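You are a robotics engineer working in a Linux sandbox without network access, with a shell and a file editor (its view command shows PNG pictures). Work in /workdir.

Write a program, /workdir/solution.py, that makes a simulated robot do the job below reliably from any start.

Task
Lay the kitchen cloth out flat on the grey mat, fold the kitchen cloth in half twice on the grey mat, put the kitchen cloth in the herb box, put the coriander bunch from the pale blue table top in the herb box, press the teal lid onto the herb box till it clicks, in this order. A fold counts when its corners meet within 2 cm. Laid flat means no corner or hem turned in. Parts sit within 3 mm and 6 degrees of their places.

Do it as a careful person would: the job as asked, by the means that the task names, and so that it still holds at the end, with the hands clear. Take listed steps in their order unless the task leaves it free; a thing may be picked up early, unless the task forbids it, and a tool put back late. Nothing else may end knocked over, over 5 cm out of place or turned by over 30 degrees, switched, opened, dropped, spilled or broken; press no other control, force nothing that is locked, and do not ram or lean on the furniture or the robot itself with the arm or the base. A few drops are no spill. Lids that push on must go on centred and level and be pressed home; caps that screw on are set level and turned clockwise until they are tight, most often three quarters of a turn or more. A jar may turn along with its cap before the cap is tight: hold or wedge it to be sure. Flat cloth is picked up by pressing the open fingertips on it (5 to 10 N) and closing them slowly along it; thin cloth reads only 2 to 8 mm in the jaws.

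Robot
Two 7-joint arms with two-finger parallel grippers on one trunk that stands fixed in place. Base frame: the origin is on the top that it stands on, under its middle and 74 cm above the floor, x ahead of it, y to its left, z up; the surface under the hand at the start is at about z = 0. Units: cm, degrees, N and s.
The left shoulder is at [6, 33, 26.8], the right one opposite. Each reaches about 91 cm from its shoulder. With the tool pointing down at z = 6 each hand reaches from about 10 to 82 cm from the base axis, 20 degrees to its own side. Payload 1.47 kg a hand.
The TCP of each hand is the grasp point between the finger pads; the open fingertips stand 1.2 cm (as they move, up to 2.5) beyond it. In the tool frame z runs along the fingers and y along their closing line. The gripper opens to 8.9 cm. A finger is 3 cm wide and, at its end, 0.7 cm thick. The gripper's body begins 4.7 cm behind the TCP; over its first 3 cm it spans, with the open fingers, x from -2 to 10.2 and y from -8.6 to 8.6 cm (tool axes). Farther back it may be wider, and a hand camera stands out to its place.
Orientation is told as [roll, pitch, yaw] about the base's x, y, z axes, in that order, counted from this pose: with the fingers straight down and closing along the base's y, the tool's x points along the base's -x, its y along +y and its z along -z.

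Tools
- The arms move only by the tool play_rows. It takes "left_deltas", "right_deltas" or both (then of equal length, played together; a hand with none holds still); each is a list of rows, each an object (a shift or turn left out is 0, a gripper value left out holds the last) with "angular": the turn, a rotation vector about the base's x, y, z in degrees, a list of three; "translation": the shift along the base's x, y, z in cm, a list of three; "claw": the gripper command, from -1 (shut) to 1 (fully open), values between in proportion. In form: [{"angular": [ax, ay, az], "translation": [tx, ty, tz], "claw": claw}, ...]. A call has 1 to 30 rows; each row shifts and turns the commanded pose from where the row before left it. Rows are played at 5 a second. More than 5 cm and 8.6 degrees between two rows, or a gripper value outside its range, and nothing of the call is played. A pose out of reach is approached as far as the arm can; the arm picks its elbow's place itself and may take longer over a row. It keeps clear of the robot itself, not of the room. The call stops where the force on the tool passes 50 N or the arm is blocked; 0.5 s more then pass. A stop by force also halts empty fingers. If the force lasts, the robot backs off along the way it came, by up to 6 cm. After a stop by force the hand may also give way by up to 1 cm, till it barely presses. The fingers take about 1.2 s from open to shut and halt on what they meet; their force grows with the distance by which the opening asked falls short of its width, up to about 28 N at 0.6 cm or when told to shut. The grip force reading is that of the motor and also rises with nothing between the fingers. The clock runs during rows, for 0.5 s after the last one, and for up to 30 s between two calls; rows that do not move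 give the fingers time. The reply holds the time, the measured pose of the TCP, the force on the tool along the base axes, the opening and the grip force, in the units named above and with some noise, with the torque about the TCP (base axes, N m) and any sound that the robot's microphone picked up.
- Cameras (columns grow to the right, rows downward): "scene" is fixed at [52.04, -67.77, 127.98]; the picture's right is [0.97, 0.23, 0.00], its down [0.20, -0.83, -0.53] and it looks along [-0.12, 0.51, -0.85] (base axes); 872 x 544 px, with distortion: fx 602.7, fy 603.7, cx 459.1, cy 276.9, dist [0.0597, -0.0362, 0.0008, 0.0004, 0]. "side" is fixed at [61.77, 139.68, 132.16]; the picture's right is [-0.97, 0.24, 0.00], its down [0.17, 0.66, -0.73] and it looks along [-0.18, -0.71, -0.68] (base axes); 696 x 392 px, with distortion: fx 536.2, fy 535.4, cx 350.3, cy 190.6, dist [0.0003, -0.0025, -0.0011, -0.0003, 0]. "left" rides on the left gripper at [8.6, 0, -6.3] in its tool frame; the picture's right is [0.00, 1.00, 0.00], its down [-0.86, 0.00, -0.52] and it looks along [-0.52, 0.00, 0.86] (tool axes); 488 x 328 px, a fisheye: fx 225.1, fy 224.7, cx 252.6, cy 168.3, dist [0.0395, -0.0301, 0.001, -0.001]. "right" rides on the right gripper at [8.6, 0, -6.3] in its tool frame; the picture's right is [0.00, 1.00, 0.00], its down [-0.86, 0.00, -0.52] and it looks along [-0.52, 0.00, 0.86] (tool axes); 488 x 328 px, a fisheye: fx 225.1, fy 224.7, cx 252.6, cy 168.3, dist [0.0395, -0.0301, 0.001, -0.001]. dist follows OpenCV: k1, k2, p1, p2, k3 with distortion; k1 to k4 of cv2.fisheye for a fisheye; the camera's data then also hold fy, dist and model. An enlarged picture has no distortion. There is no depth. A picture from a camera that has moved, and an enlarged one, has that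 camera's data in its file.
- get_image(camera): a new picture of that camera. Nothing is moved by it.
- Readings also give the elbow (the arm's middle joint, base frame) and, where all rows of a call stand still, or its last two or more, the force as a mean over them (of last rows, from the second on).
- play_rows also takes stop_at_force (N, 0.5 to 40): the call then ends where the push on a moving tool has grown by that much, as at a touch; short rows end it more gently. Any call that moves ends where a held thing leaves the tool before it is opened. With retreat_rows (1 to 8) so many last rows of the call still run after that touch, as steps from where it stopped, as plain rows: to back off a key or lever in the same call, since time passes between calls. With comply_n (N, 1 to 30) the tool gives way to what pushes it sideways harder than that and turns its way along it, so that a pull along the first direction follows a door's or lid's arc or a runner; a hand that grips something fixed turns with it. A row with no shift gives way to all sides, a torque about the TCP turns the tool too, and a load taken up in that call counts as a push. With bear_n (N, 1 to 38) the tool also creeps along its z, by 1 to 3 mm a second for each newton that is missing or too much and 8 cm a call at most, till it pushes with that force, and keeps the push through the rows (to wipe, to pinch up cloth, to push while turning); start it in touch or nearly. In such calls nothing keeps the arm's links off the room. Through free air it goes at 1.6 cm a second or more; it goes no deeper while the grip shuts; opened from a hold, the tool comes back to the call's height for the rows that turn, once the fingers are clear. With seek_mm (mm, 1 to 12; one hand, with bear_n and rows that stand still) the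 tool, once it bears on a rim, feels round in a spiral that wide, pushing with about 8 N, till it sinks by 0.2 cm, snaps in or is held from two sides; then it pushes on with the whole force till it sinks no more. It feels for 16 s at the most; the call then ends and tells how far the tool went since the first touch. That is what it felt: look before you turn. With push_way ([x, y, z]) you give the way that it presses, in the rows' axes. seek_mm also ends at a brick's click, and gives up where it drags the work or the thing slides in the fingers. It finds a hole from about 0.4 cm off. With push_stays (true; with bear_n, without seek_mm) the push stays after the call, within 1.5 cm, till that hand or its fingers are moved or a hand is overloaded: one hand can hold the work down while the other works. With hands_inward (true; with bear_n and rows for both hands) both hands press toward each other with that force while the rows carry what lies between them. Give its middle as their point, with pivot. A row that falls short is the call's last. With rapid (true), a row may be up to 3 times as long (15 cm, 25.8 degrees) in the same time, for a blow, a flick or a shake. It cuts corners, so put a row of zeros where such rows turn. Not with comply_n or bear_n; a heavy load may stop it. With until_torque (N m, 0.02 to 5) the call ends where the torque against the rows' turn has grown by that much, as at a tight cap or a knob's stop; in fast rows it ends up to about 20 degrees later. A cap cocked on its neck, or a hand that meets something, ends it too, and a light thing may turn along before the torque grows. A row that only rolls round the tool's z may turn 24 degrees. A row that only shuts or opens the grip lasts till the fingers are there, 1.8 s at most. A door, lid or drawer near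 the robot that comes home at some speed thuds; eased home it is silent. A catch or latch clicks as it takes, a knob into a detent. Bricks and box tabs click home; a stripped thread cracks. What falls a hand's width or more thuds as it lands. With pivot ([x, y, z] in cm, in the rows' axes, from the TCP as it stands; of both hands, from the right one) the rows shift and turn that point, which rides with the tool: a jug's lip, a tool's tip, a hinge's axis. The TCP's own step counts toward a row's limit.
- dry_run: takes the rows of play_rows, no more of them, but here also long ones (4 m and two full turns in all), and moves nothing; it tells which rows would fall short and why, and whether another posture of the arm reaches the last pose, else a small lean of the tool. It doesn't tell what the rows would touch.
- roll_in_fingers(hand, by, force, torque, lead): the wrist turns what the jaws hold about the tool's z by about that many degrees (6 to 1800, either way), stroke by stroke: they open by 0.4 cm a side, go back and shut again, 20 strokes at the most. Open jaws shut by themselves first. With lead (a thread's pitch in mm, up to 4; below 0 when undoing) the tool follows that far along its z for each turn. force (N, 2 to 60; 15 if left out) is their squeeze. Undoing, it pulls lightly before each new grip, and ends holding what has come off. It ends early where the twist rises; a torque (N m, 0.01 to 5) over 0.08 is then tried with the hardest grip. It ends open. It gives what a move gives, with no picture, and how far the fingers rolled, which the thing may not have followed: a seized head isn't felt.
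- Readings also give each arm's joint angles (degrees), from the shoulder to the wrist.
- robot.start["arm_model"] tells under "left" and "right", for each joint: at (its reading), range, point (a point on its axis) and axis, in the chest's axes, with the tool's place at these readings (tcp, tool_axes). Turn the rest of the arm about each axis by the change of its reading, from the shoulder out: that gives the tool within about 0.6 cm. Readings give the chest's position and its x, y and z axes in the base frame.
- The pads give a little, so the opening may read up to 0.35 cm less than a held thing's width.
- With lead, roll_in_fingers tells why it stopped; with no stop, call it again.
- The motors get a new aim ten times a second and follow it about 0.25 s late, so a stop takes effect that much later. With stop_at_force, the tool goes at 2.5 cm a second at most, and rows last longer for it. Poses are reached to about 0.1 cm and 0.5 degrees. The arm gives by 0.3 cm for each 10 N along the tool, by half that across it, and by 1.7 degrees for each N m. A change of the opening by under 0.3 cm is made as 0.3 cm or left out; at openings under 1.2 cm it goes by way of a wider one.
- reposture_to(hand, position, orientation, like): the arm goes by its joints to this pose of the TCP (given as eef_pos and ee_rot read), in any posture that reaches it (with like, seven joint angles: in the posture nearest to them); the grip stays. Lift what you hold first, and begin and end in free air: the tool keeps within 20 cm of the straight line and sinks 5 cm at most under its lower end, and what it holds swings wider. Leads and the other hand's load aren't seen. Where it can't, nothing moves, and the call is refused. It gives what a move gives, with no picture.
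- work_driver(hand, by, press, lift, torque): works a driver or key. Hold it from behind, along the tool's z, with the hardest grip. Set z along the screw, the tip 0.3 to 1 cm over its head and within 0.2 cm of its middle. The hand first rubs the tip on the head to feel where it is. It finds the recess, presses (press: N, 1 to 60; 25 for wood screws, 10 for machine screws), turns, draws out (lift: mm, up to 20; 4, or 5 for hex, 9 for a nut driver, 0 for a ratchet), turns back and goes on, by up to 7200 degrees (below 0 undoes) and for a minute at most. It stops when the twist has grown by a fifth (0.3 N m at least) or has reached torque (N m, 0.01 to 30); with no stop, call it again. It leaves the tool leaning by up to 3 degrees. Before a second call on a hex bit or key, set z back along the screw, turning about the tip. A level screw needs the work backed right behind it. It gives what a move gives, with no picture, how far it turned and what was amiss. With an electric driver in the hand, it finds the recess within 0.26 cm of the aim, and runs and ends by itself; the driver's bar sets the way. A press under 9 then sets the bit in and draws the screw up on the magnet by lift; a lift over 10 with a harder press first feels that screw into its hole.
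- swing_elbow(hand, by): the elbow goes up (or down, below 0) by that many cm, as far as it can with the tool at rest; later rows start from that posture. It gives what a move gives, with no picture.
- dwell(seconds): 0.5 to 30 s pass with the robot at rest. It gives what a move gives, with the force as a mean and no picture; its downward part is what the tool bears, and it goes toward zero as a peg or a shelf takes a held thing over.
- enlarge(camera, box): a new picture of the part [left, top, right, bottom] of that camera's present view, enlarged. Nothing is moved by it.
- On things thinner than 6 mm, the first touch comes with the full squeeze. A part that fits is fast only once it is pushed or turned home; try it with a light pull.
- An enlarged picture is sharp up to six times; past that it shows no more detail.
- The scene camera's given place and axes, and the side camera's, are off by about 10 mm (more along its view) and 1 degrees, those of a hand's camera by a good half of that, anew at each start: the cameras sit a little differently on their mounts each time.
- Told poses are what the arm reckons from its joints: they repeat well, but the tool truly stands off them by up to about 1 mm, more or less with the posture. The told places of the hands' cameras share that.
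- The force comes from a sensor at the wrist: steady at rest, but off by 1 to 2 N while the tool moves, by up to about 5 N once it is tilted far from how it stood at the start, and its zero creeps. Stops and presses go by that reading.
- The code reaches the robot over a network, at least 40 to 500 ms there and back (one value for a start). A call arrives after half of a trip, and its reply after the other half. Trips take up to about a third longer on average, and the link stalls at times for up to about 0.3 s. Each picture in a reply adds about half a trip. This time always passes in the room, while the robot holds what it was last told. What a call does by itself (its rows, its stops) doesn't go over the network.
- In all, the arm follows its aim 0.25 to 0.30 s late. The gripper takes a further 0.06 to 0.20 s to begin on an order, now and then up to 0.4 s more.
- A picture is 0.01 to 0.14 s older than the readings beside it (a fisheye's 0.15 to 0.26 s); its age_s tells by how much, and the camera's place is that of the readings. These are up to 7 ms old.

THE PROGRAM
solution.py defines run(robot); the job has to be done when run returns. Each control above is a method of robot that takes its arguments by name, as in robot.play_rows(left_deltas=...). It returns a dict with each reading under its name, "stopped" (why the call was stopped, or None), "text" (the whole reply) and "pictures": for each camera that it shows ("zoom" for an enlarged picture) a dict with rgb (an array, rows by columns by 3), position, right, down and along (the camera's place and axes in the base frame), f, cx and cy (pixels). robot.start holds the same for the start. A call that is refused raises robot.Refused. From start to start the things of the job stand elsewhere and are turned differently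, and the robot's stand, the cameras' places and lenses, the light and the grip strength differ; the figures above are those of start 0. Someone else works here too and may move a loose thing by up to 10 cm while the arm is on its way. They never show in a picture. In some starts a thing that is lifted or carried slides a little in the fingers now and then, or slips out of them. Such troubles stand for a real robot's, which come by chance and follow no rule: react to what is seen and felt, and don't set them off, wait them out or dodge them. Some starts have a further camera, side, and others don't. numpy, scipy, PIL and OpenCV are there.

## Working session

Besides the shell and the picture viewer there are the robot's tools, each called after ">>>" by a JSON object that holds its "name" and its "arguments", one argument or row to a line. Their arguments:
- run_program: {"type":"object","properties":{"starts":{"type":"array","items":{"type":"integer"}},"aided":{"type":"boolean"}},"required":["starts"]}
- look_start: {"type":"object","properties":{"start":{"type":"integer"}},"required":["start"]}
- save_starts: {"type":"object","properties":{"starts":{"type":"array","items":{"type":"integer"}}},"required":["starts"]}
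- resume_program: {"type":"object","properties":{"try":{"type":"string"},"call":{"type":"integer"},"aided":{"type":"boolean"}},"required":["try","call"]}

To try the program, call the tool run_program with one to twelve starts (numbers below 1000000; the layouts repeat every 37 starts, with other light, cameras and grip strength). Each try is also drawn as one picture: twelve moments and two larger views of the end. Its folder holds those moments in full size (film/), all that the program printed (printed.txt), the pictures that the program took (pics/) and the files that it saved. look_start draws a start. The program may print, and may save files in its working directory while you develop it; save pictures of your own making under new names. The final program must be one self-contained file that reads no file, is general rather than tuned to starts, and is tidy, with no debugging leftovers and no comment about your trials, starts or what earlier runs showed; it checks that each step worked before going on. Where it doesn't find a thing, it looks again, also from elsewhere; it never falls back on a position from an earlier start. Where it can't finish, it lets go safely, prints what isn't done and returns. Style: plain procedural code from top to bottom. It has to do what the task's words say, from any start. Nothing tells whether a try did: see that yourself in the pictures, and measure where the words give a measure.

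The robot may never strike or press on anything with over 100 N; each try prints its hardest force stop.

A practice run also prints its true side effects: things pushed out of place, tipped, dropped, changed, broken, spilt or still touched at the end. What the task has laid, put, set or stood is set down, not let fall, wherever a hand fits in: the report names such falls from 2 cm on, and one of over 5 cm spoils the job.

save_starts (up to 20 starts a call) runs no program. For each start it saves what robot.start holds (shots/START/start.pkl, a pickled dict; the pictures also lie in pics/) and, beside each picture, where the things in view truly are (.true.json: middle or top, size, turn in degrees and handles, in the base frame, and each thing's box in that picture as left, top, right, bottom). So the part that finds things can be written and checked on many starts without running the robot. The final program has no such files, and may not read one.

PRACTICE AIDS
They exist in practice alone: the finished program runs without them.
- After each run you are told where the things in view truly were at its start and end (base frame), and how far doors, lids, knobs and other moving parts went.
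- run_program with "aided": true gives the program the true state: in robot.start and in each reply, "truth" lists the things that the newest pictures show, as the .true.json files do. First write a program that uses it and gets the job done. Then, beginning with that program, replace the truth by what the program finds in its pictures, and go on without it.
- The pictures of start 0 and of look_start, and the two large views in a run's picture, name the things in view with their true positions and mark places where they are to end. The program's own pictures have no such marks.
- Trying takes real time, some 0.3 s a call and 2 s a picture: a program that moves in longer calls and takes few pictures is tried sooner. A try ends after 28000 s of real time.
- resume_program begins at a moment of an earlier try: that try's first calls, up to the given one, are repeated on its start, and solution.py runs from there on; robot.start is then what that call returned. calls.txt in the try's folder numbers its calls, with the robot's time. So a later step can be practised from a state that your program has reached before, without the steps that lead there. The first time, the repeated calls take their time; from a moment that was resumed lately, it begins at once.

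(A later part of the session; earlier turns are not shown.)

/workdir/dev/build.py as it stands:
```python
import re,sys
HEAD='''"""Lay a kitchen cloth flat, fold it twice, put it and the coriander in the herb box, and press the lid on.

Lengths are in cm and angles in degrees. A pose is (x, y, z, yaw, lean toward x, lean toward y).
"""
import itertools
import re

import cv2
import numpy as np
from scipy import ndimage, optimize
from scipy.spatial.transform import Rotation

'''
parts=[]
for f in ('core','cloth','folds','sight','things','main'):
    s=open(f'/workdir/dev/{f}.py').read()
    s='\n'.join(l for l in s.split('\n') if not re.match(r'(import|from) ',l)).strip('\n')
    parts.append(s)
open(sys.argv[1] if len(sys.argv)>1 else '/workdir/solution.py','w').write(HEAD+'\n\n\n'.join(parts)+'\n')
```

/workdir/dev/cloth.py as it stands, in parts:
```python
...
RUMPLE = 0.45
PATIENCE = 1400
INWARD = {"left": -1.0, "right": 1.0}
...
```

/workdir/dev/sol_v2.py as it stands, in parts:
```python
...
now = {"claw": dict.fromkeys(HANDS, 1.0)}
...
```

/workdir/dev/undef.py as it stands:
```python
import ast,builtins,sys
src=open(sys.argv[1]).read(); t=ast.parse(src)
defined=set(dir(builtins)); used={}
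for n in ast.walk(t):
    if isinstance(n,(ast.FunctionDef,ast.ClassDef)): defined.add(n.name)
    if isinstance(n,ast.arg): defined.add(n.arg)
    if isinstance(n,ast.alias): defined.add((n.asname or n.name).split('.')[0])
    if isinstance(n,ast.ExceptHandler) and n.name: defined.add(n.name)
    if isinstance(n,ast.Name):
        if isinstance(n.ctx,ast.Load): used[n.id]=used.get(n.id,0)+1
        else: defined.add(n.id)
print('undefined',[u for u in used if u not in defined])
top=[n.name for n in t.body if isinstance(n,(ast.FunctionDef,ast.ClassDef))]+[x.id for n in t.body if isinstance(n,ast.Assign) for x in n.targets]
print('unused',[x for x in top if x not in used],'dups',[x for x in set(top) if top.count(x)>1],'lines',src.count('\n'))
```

View /tmp/h114.png

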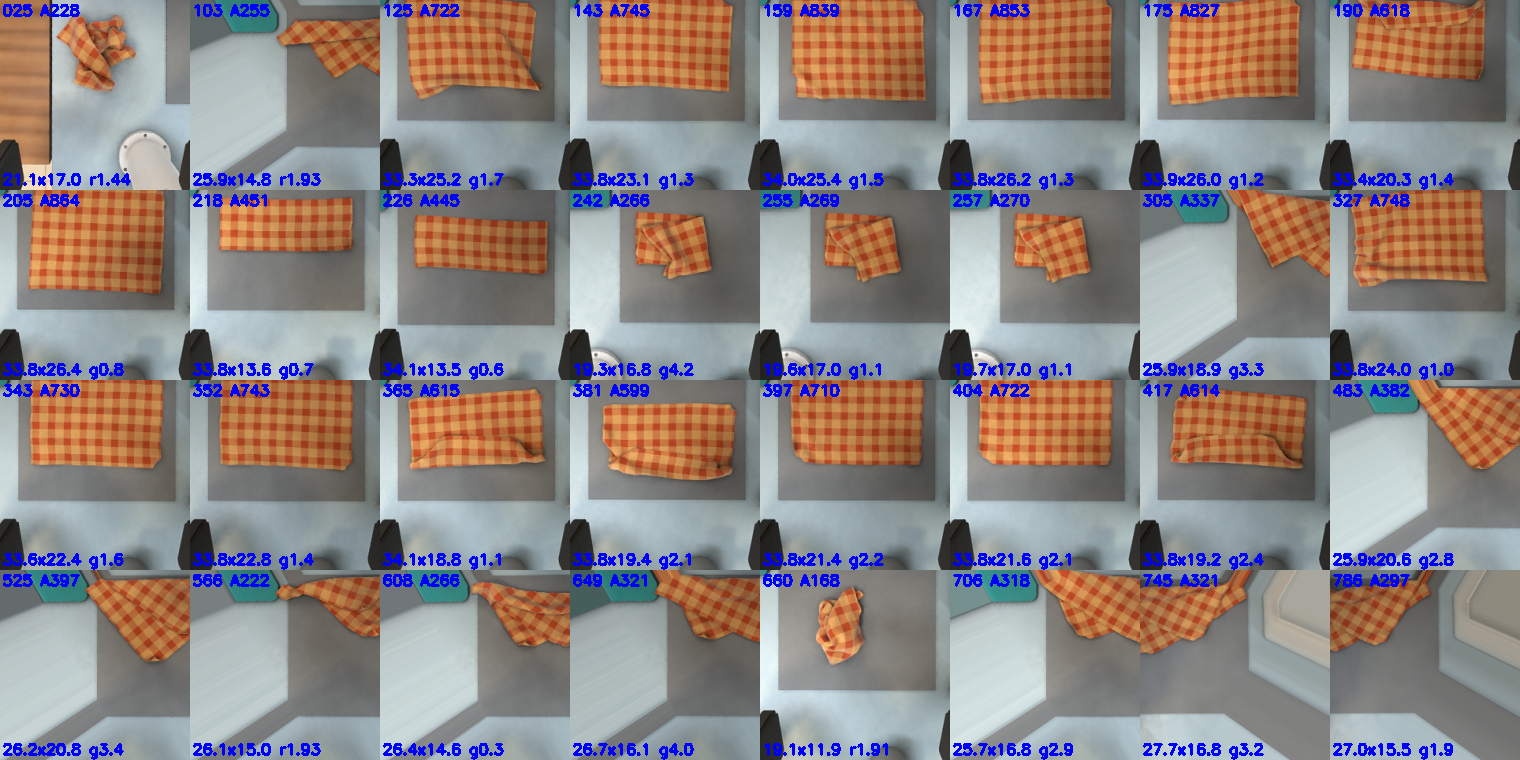

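View /tmp/h120.png

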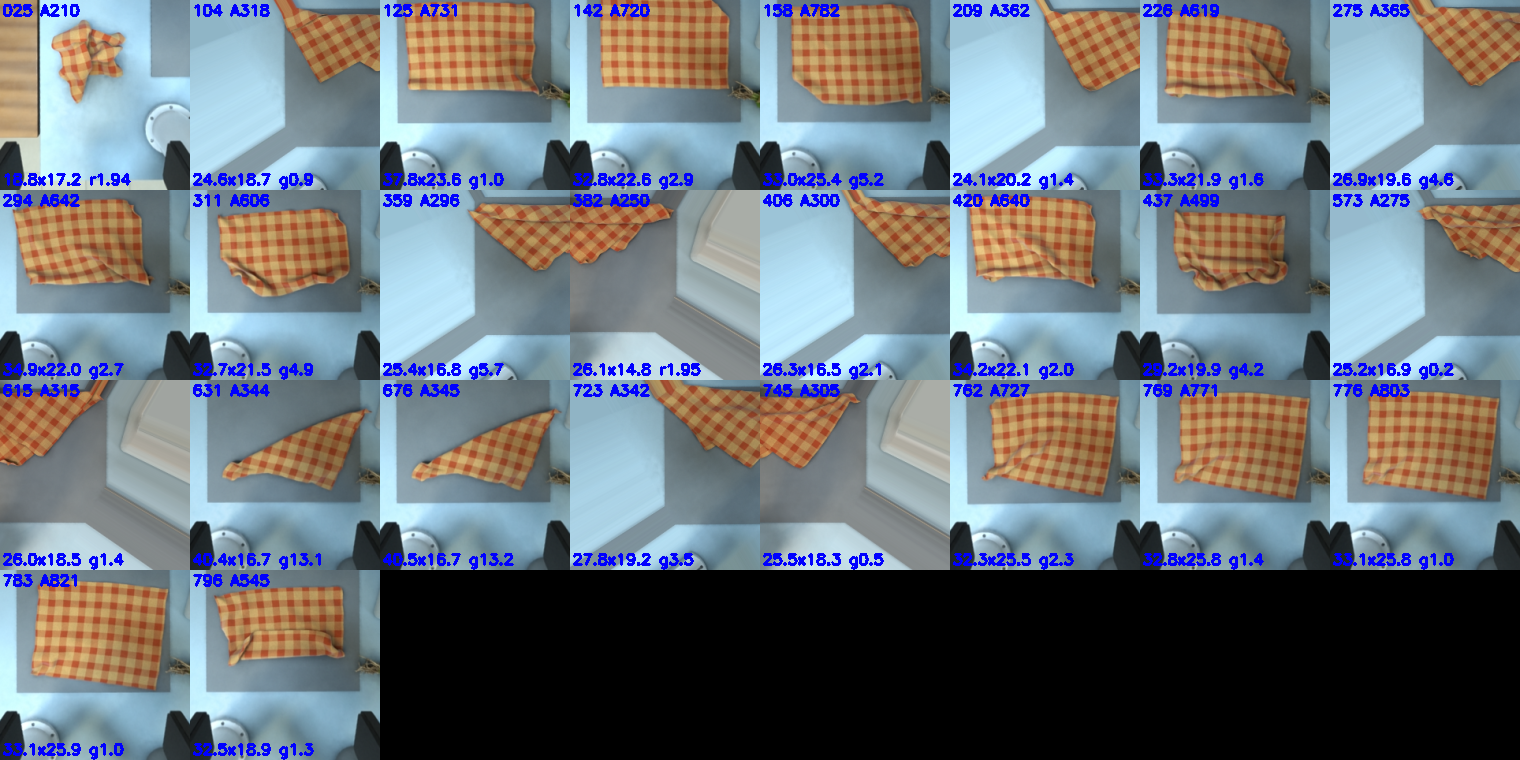

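View /tmp/m.png

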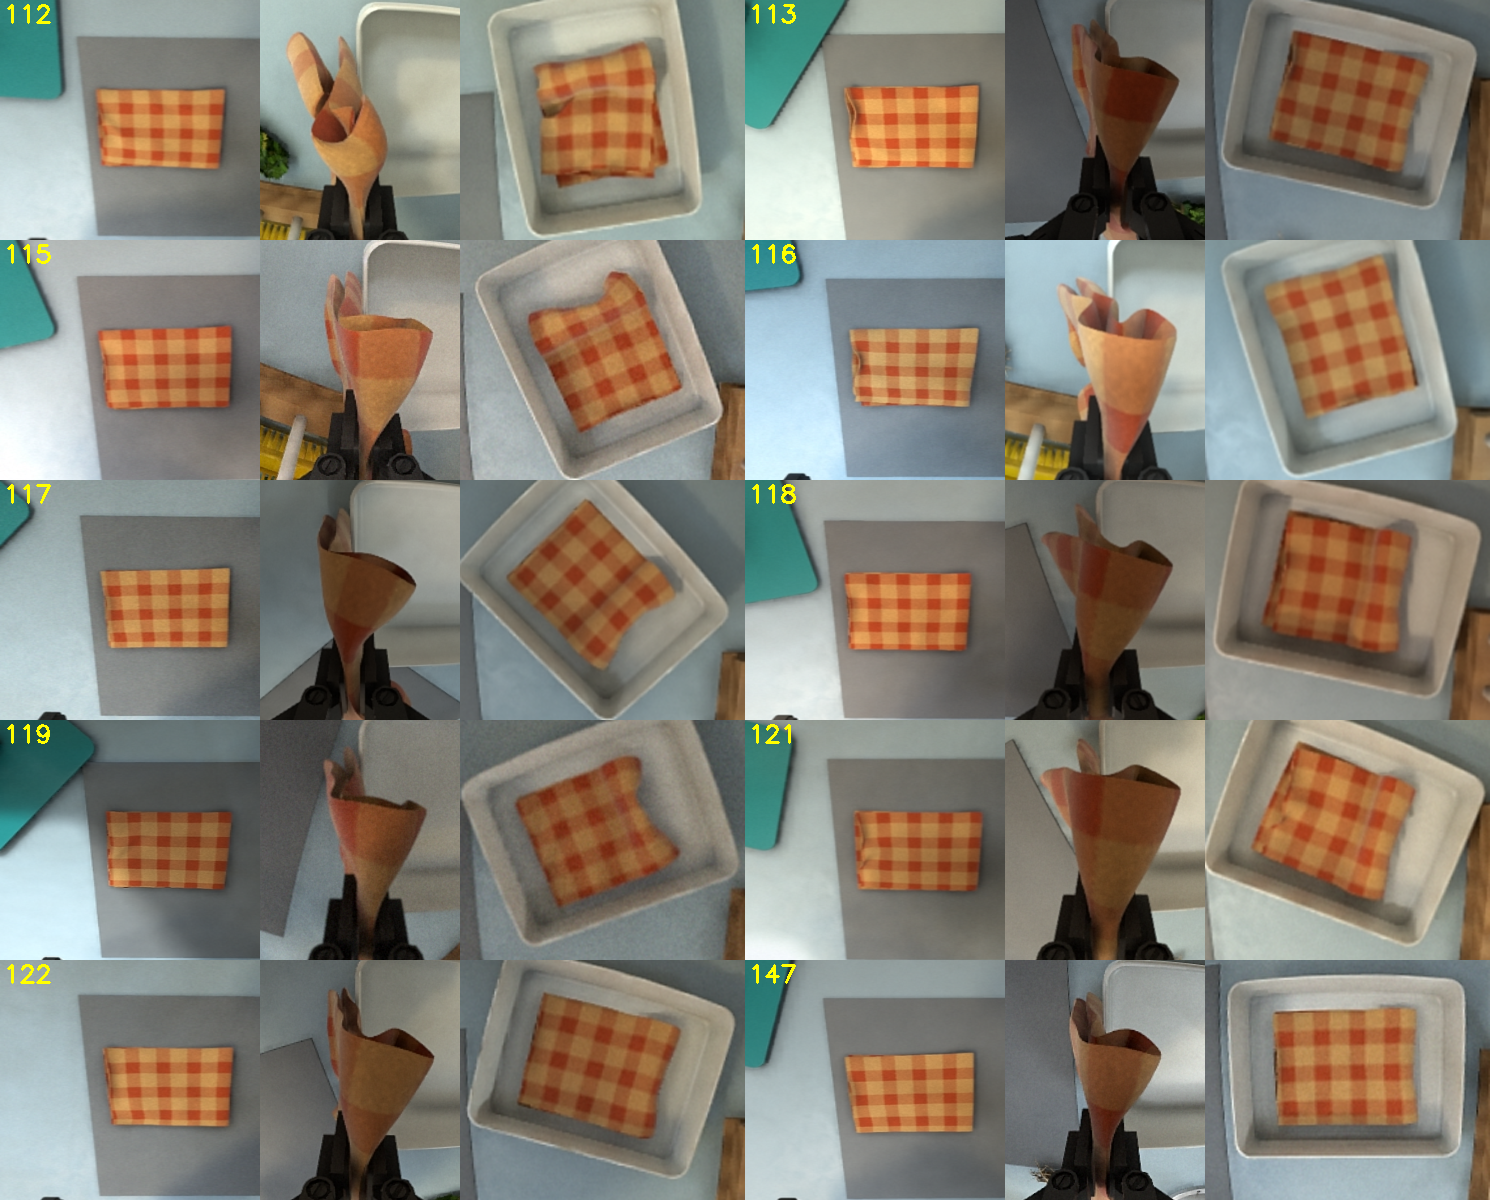

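```bash
cd /workdir/dev; sed -i 's/^PATIENCE = 1400/PATIENCE = 4500/' cloth.py; python3 build.py && python3 undef.py ../solution.py; cp ../solution.py sol_v3.py; diff sol_v2.py sol_v3.py; grep -n -i "print(\|open(\|#\|trial\|debug\|truth\|^import\|^from" sol_v3.py
cat > ../solution.py <<'E'
import sys, time, calendar
sys.path.insert(0, '/workdir/dev')
import sol_v3
END = calendar.timegm(time.strptime(time.strftime('%Y-%m-%d', time.gmtime()) + ' 11:18:30', '%Y-%m-%d %H:%M:%S'))
class Late(BaseException): pass
class Timed:
    def __init__(s, robot): s.r = robot; s.start = robot.start; s.Refused = robot.Refused
    def __getattr__(s, name):
        def call(**k):
            if time.time() > END or sol_v3.now['reading']['time_s'] > 900: raise Late()
            r = getattr(s.r, name)(**k)
            if 'passed its limit' in (r.get('stopped') or ''): print('force stop at', r.get('time_s'), sys._getframe(3).f_code.co_name, r['stopped'][:90])
            return r
        return call
def run(robot):
    print('clock', time.strftime('%H:%M:%S', time.gmtime()))
    if not 600 < END - time.time() < 2700: return print('clock mismatch, not run')
    try: sol_v3.run(Timed(robot))
    except Late: print('CUT OFF by the test wrapper at', sol_v3.now['reading']['time_s'], 'steps done', sol_v3.now['done'])
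E
```

```text
undefined []
unused [] dups [] lines 1586
480c480
< PATIENCE = 1400
---
> PATIENCE = 4500
5:import itertools
6:import re
8:import cv2
9:import numpy as np
10:from scipy import ndimage, optimize
11:from scipy.spatial.transform import Rotation
1029:def lies_open(shape, slack):
1059:        tuck, nearly = box["gaps"].max(), lies_open(shape, 2.5)
1061:        if lies_open(shape, 0.5) and tuck < TUCK and np.ptp(box["diagonals"]) < 1.0 + 0.4 * len(pulled):
1580:        print("Done.")
1582:        print(f"Stopped, as {trouble}. Not done: {'; '.join(STEPS[now['done']:])}.")
1586:        print(f"The hands could not be taken clear: {trouble}")
```

>>> {"name": "run_program", "arguments": {
  "starts": [123,124,125]
}}

```text
start 123: the program ran to its end; ended at 650 s after 302 calls; force stops 0; side effects: hb dhania is still touched; hb cloth is still touched; picture: runs/200_start123/film.png
truly, at the start (base frame, cm): kitchen cloth middle [31.5, 40.0, 2.2], its own corners [[27.3, 32.6, 0.5], [36.9, 34.4, 0.1], [30.8, 46.1, 3.9], [19.5, 38.0, 0.1]], 25% lying open; grey mat top [36.4, 8.0, 0.3], turned -90.0 degrees; herb box top [42.0, -26.1, 0.4], turned 46.0 degrees; coriander bunch middle [14.6, -21.3, 1.7], turned -169.0 degrees; herb box middle [42.0, -26.1, 3.5], turned 46.0 degrees; herb box lid middle [52.3, 49.7, 1.8], turned -72.0 degrees
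truly, at the end (base frame, cm): kitchen cloth middle [41.3, -26.3, 0.9], its own corners [[42.0, -16.6, 0.7], [42.0, -16.9, 0.5], [41.5, -17.0, 1.3], [42.2, -16.6, 0.7]], 25% lying open; grey mat top [36.4, 8.0, 0.3], turned -90.0 degrees; herb box top [42.0, -26.1, 0.4], turned 46.0 degrees; coriander bunch middle [41.9, -26.0, 2.6], turned -134.0 degrees; herb box middle [42.0, -26.1, 3.5], turned 46.0 degrees; herb box lid middle [52.3, 49.7, 1.8], turned -72.0 degrees; rack post middle [40.4, -45.0, 10.1], turned -90.0 degrees; rack post middle [34.4, -45.0, 10.1], turned -90.0 degrees; post holder middle [31.4, -45.0, 1.8], turned -90.0 degrees; rack post middle [28.4, -45.0, 10.1], turned -90.0 degrees; rack post middle [22.4, -45.0, 10.1], turned -90.0 degrees; yellow basket middle [33.4, -59.5, 3.1], turned 0.0 degrees
clock 10:41:27
CUT OFF by the test wrapper at 650.4 steps done 3

start 124: the program ran to its end; ended at 508 s after 240 calls; force stops 0; side effects: none; picture: runs/200_start124/film.png
truly, at the start (base frame, cm): kitchen cloth middle [26.7, 48.2, 2.2], its own corners [[23.9, 38.9, 0.4], [31.7, 40.6, 0.1], [27.2, 55.4, 0.1], [14.9, 52.0, 0.1]], 24% lying open; grey mat top [36.4, 18.0, 0.3], turned -90.0 degrees; herb box top [38.7, -15.4, 0.4], turned -86.0 degrees; coriander bunch middle [19.0, -8.6, 1.7], turned 66.0 degrees; herb box middle [38.7, -15.4, 3.5], turned -86.0 degrees; herb box lid middle [53.5, 58.6, 1.8], turned 151.0 degrees
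truly, at the end (base frame, cm): kitchen cloth middle [38.8, -15.6, 0.8], its own corners [[32.2, -9.3, 2.0], [32.4, -7.9, 1.0], [32.3, -8.1, 0.9], [32.4, -8.1, 0.5]], 26% lying open; grey mat top [36.4, 18.0, 0.3], turned -90.0 degrees; herb box top [38.9, -15.9, 0.4], turned -87.0 degrees; coriander bunch middle [39.0, -15.6, 2.5], turned 93.0 degrees; herb box middle [38.9, -15.9, 3.5], turned -87.0 degrees; herb box lid middle [38.9, -15.9, 8.1], turned 93.0 degrees; rack post middle [40.4, -35.0, 10.1], turned -90.0 degrees; rack post middle [34.4, -35.0, 10.1], turned -90.0 degrees; rack post middle [28.4, -35.0, 10.1], turned -90.0 degrees; post holder middle [31.4, -35.0, 1.8], turned -90.0 degrees; rack post middle [22.4, -35.0, 10.1], turned -90.0 degrees; yellow basket middle [33.4, -49.5, 3.1], turned 0.0 degrees; post cap middle [42.1, -63.0, 0.9], turned -90.0 degrees; post cap middle [47.7, -63.0, 0.9], turned -90.0 degrees; green basket middle [27.4, -75.0, 3.1], turned -90.0 degrees
clock 10:41:25
Done.

start 125: the program ran to its end; ended at 544 s after 279 calls; force stops 0; side effects: none; picture: runs/200_start125/film.png
truly, at the start (base frame, cm): kitchen cloth middle [27.3, 38.9, 2.0], its own corners [[25.9, 29.5, 0.1], [34.4, 31.5, 0.2], [27.8, 48.2, 0.4], [16.2, 38.4, 0.1]], 24% lying open; grey mat top [36.4, 8.0, 0.3], turned -90.0 degrees; herb box top [54.4, -28.3, 0.4], turned 165.0 degrees; coriander bunch middle [17.4, -15.7, 1.7], turned 107.0 degrees; herb box middle [54.4, -28.3, 3.5], turned 165.0 degrees; herb box lid middle [53.5, 43.6, 1.8], turned -146.0 degrees
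truly, at the end (base frame, cm): kitchen cloth middle [54.3, -28.7, 0.9], its own corners [[45.4, -32.4, 1.4], [45.3, -32.2, 0.9], [45.4, -32.7, 0.8], [45.3, -32.1, 0.8]], 26% lying open; grey mat top [36.4, 8.0, 0.3], turned -90.0 degrees; herb box top [54.9, -28.5, 0.4], turned 165.0 degrees; coriander bunch middle [55.1, -28.8, 2.5], turned -15.0 degrees; herb box middle [54.9, -28.5, 3.5], turned 165.0 degrees; herb box lid middle [54.9, -28.5, 8.1], turned 165.0 degrees; rack post middle [40.4, -45.0, 10.1], turned -90.0 degrees; rack post middle [34.4, -45.0, 10.1], turned -90.0 degrees; rack post middle [28.4, -45.0, 10.1], turned -90.0 degrees; post holder middle [31.4, -45.0, 1.8], turned -90.0 degrees; rack post middle [22.4, -45.0, 10.1], turned -90.0 degrees; yellow basket middle [33.4, -59.5, 3.1], turned 0.0 degrees
clock 10:41:27
Done.
```

```bash
cp /workdir/dev/sol_v3.py /workdir/solution.py; cd /workdir/dev; python3 undef.py ../solution.py; rm -f /tmp/m.png; python3 ba.py 200
```

```text
undefined []
unused [] dups [] lines 1586
```

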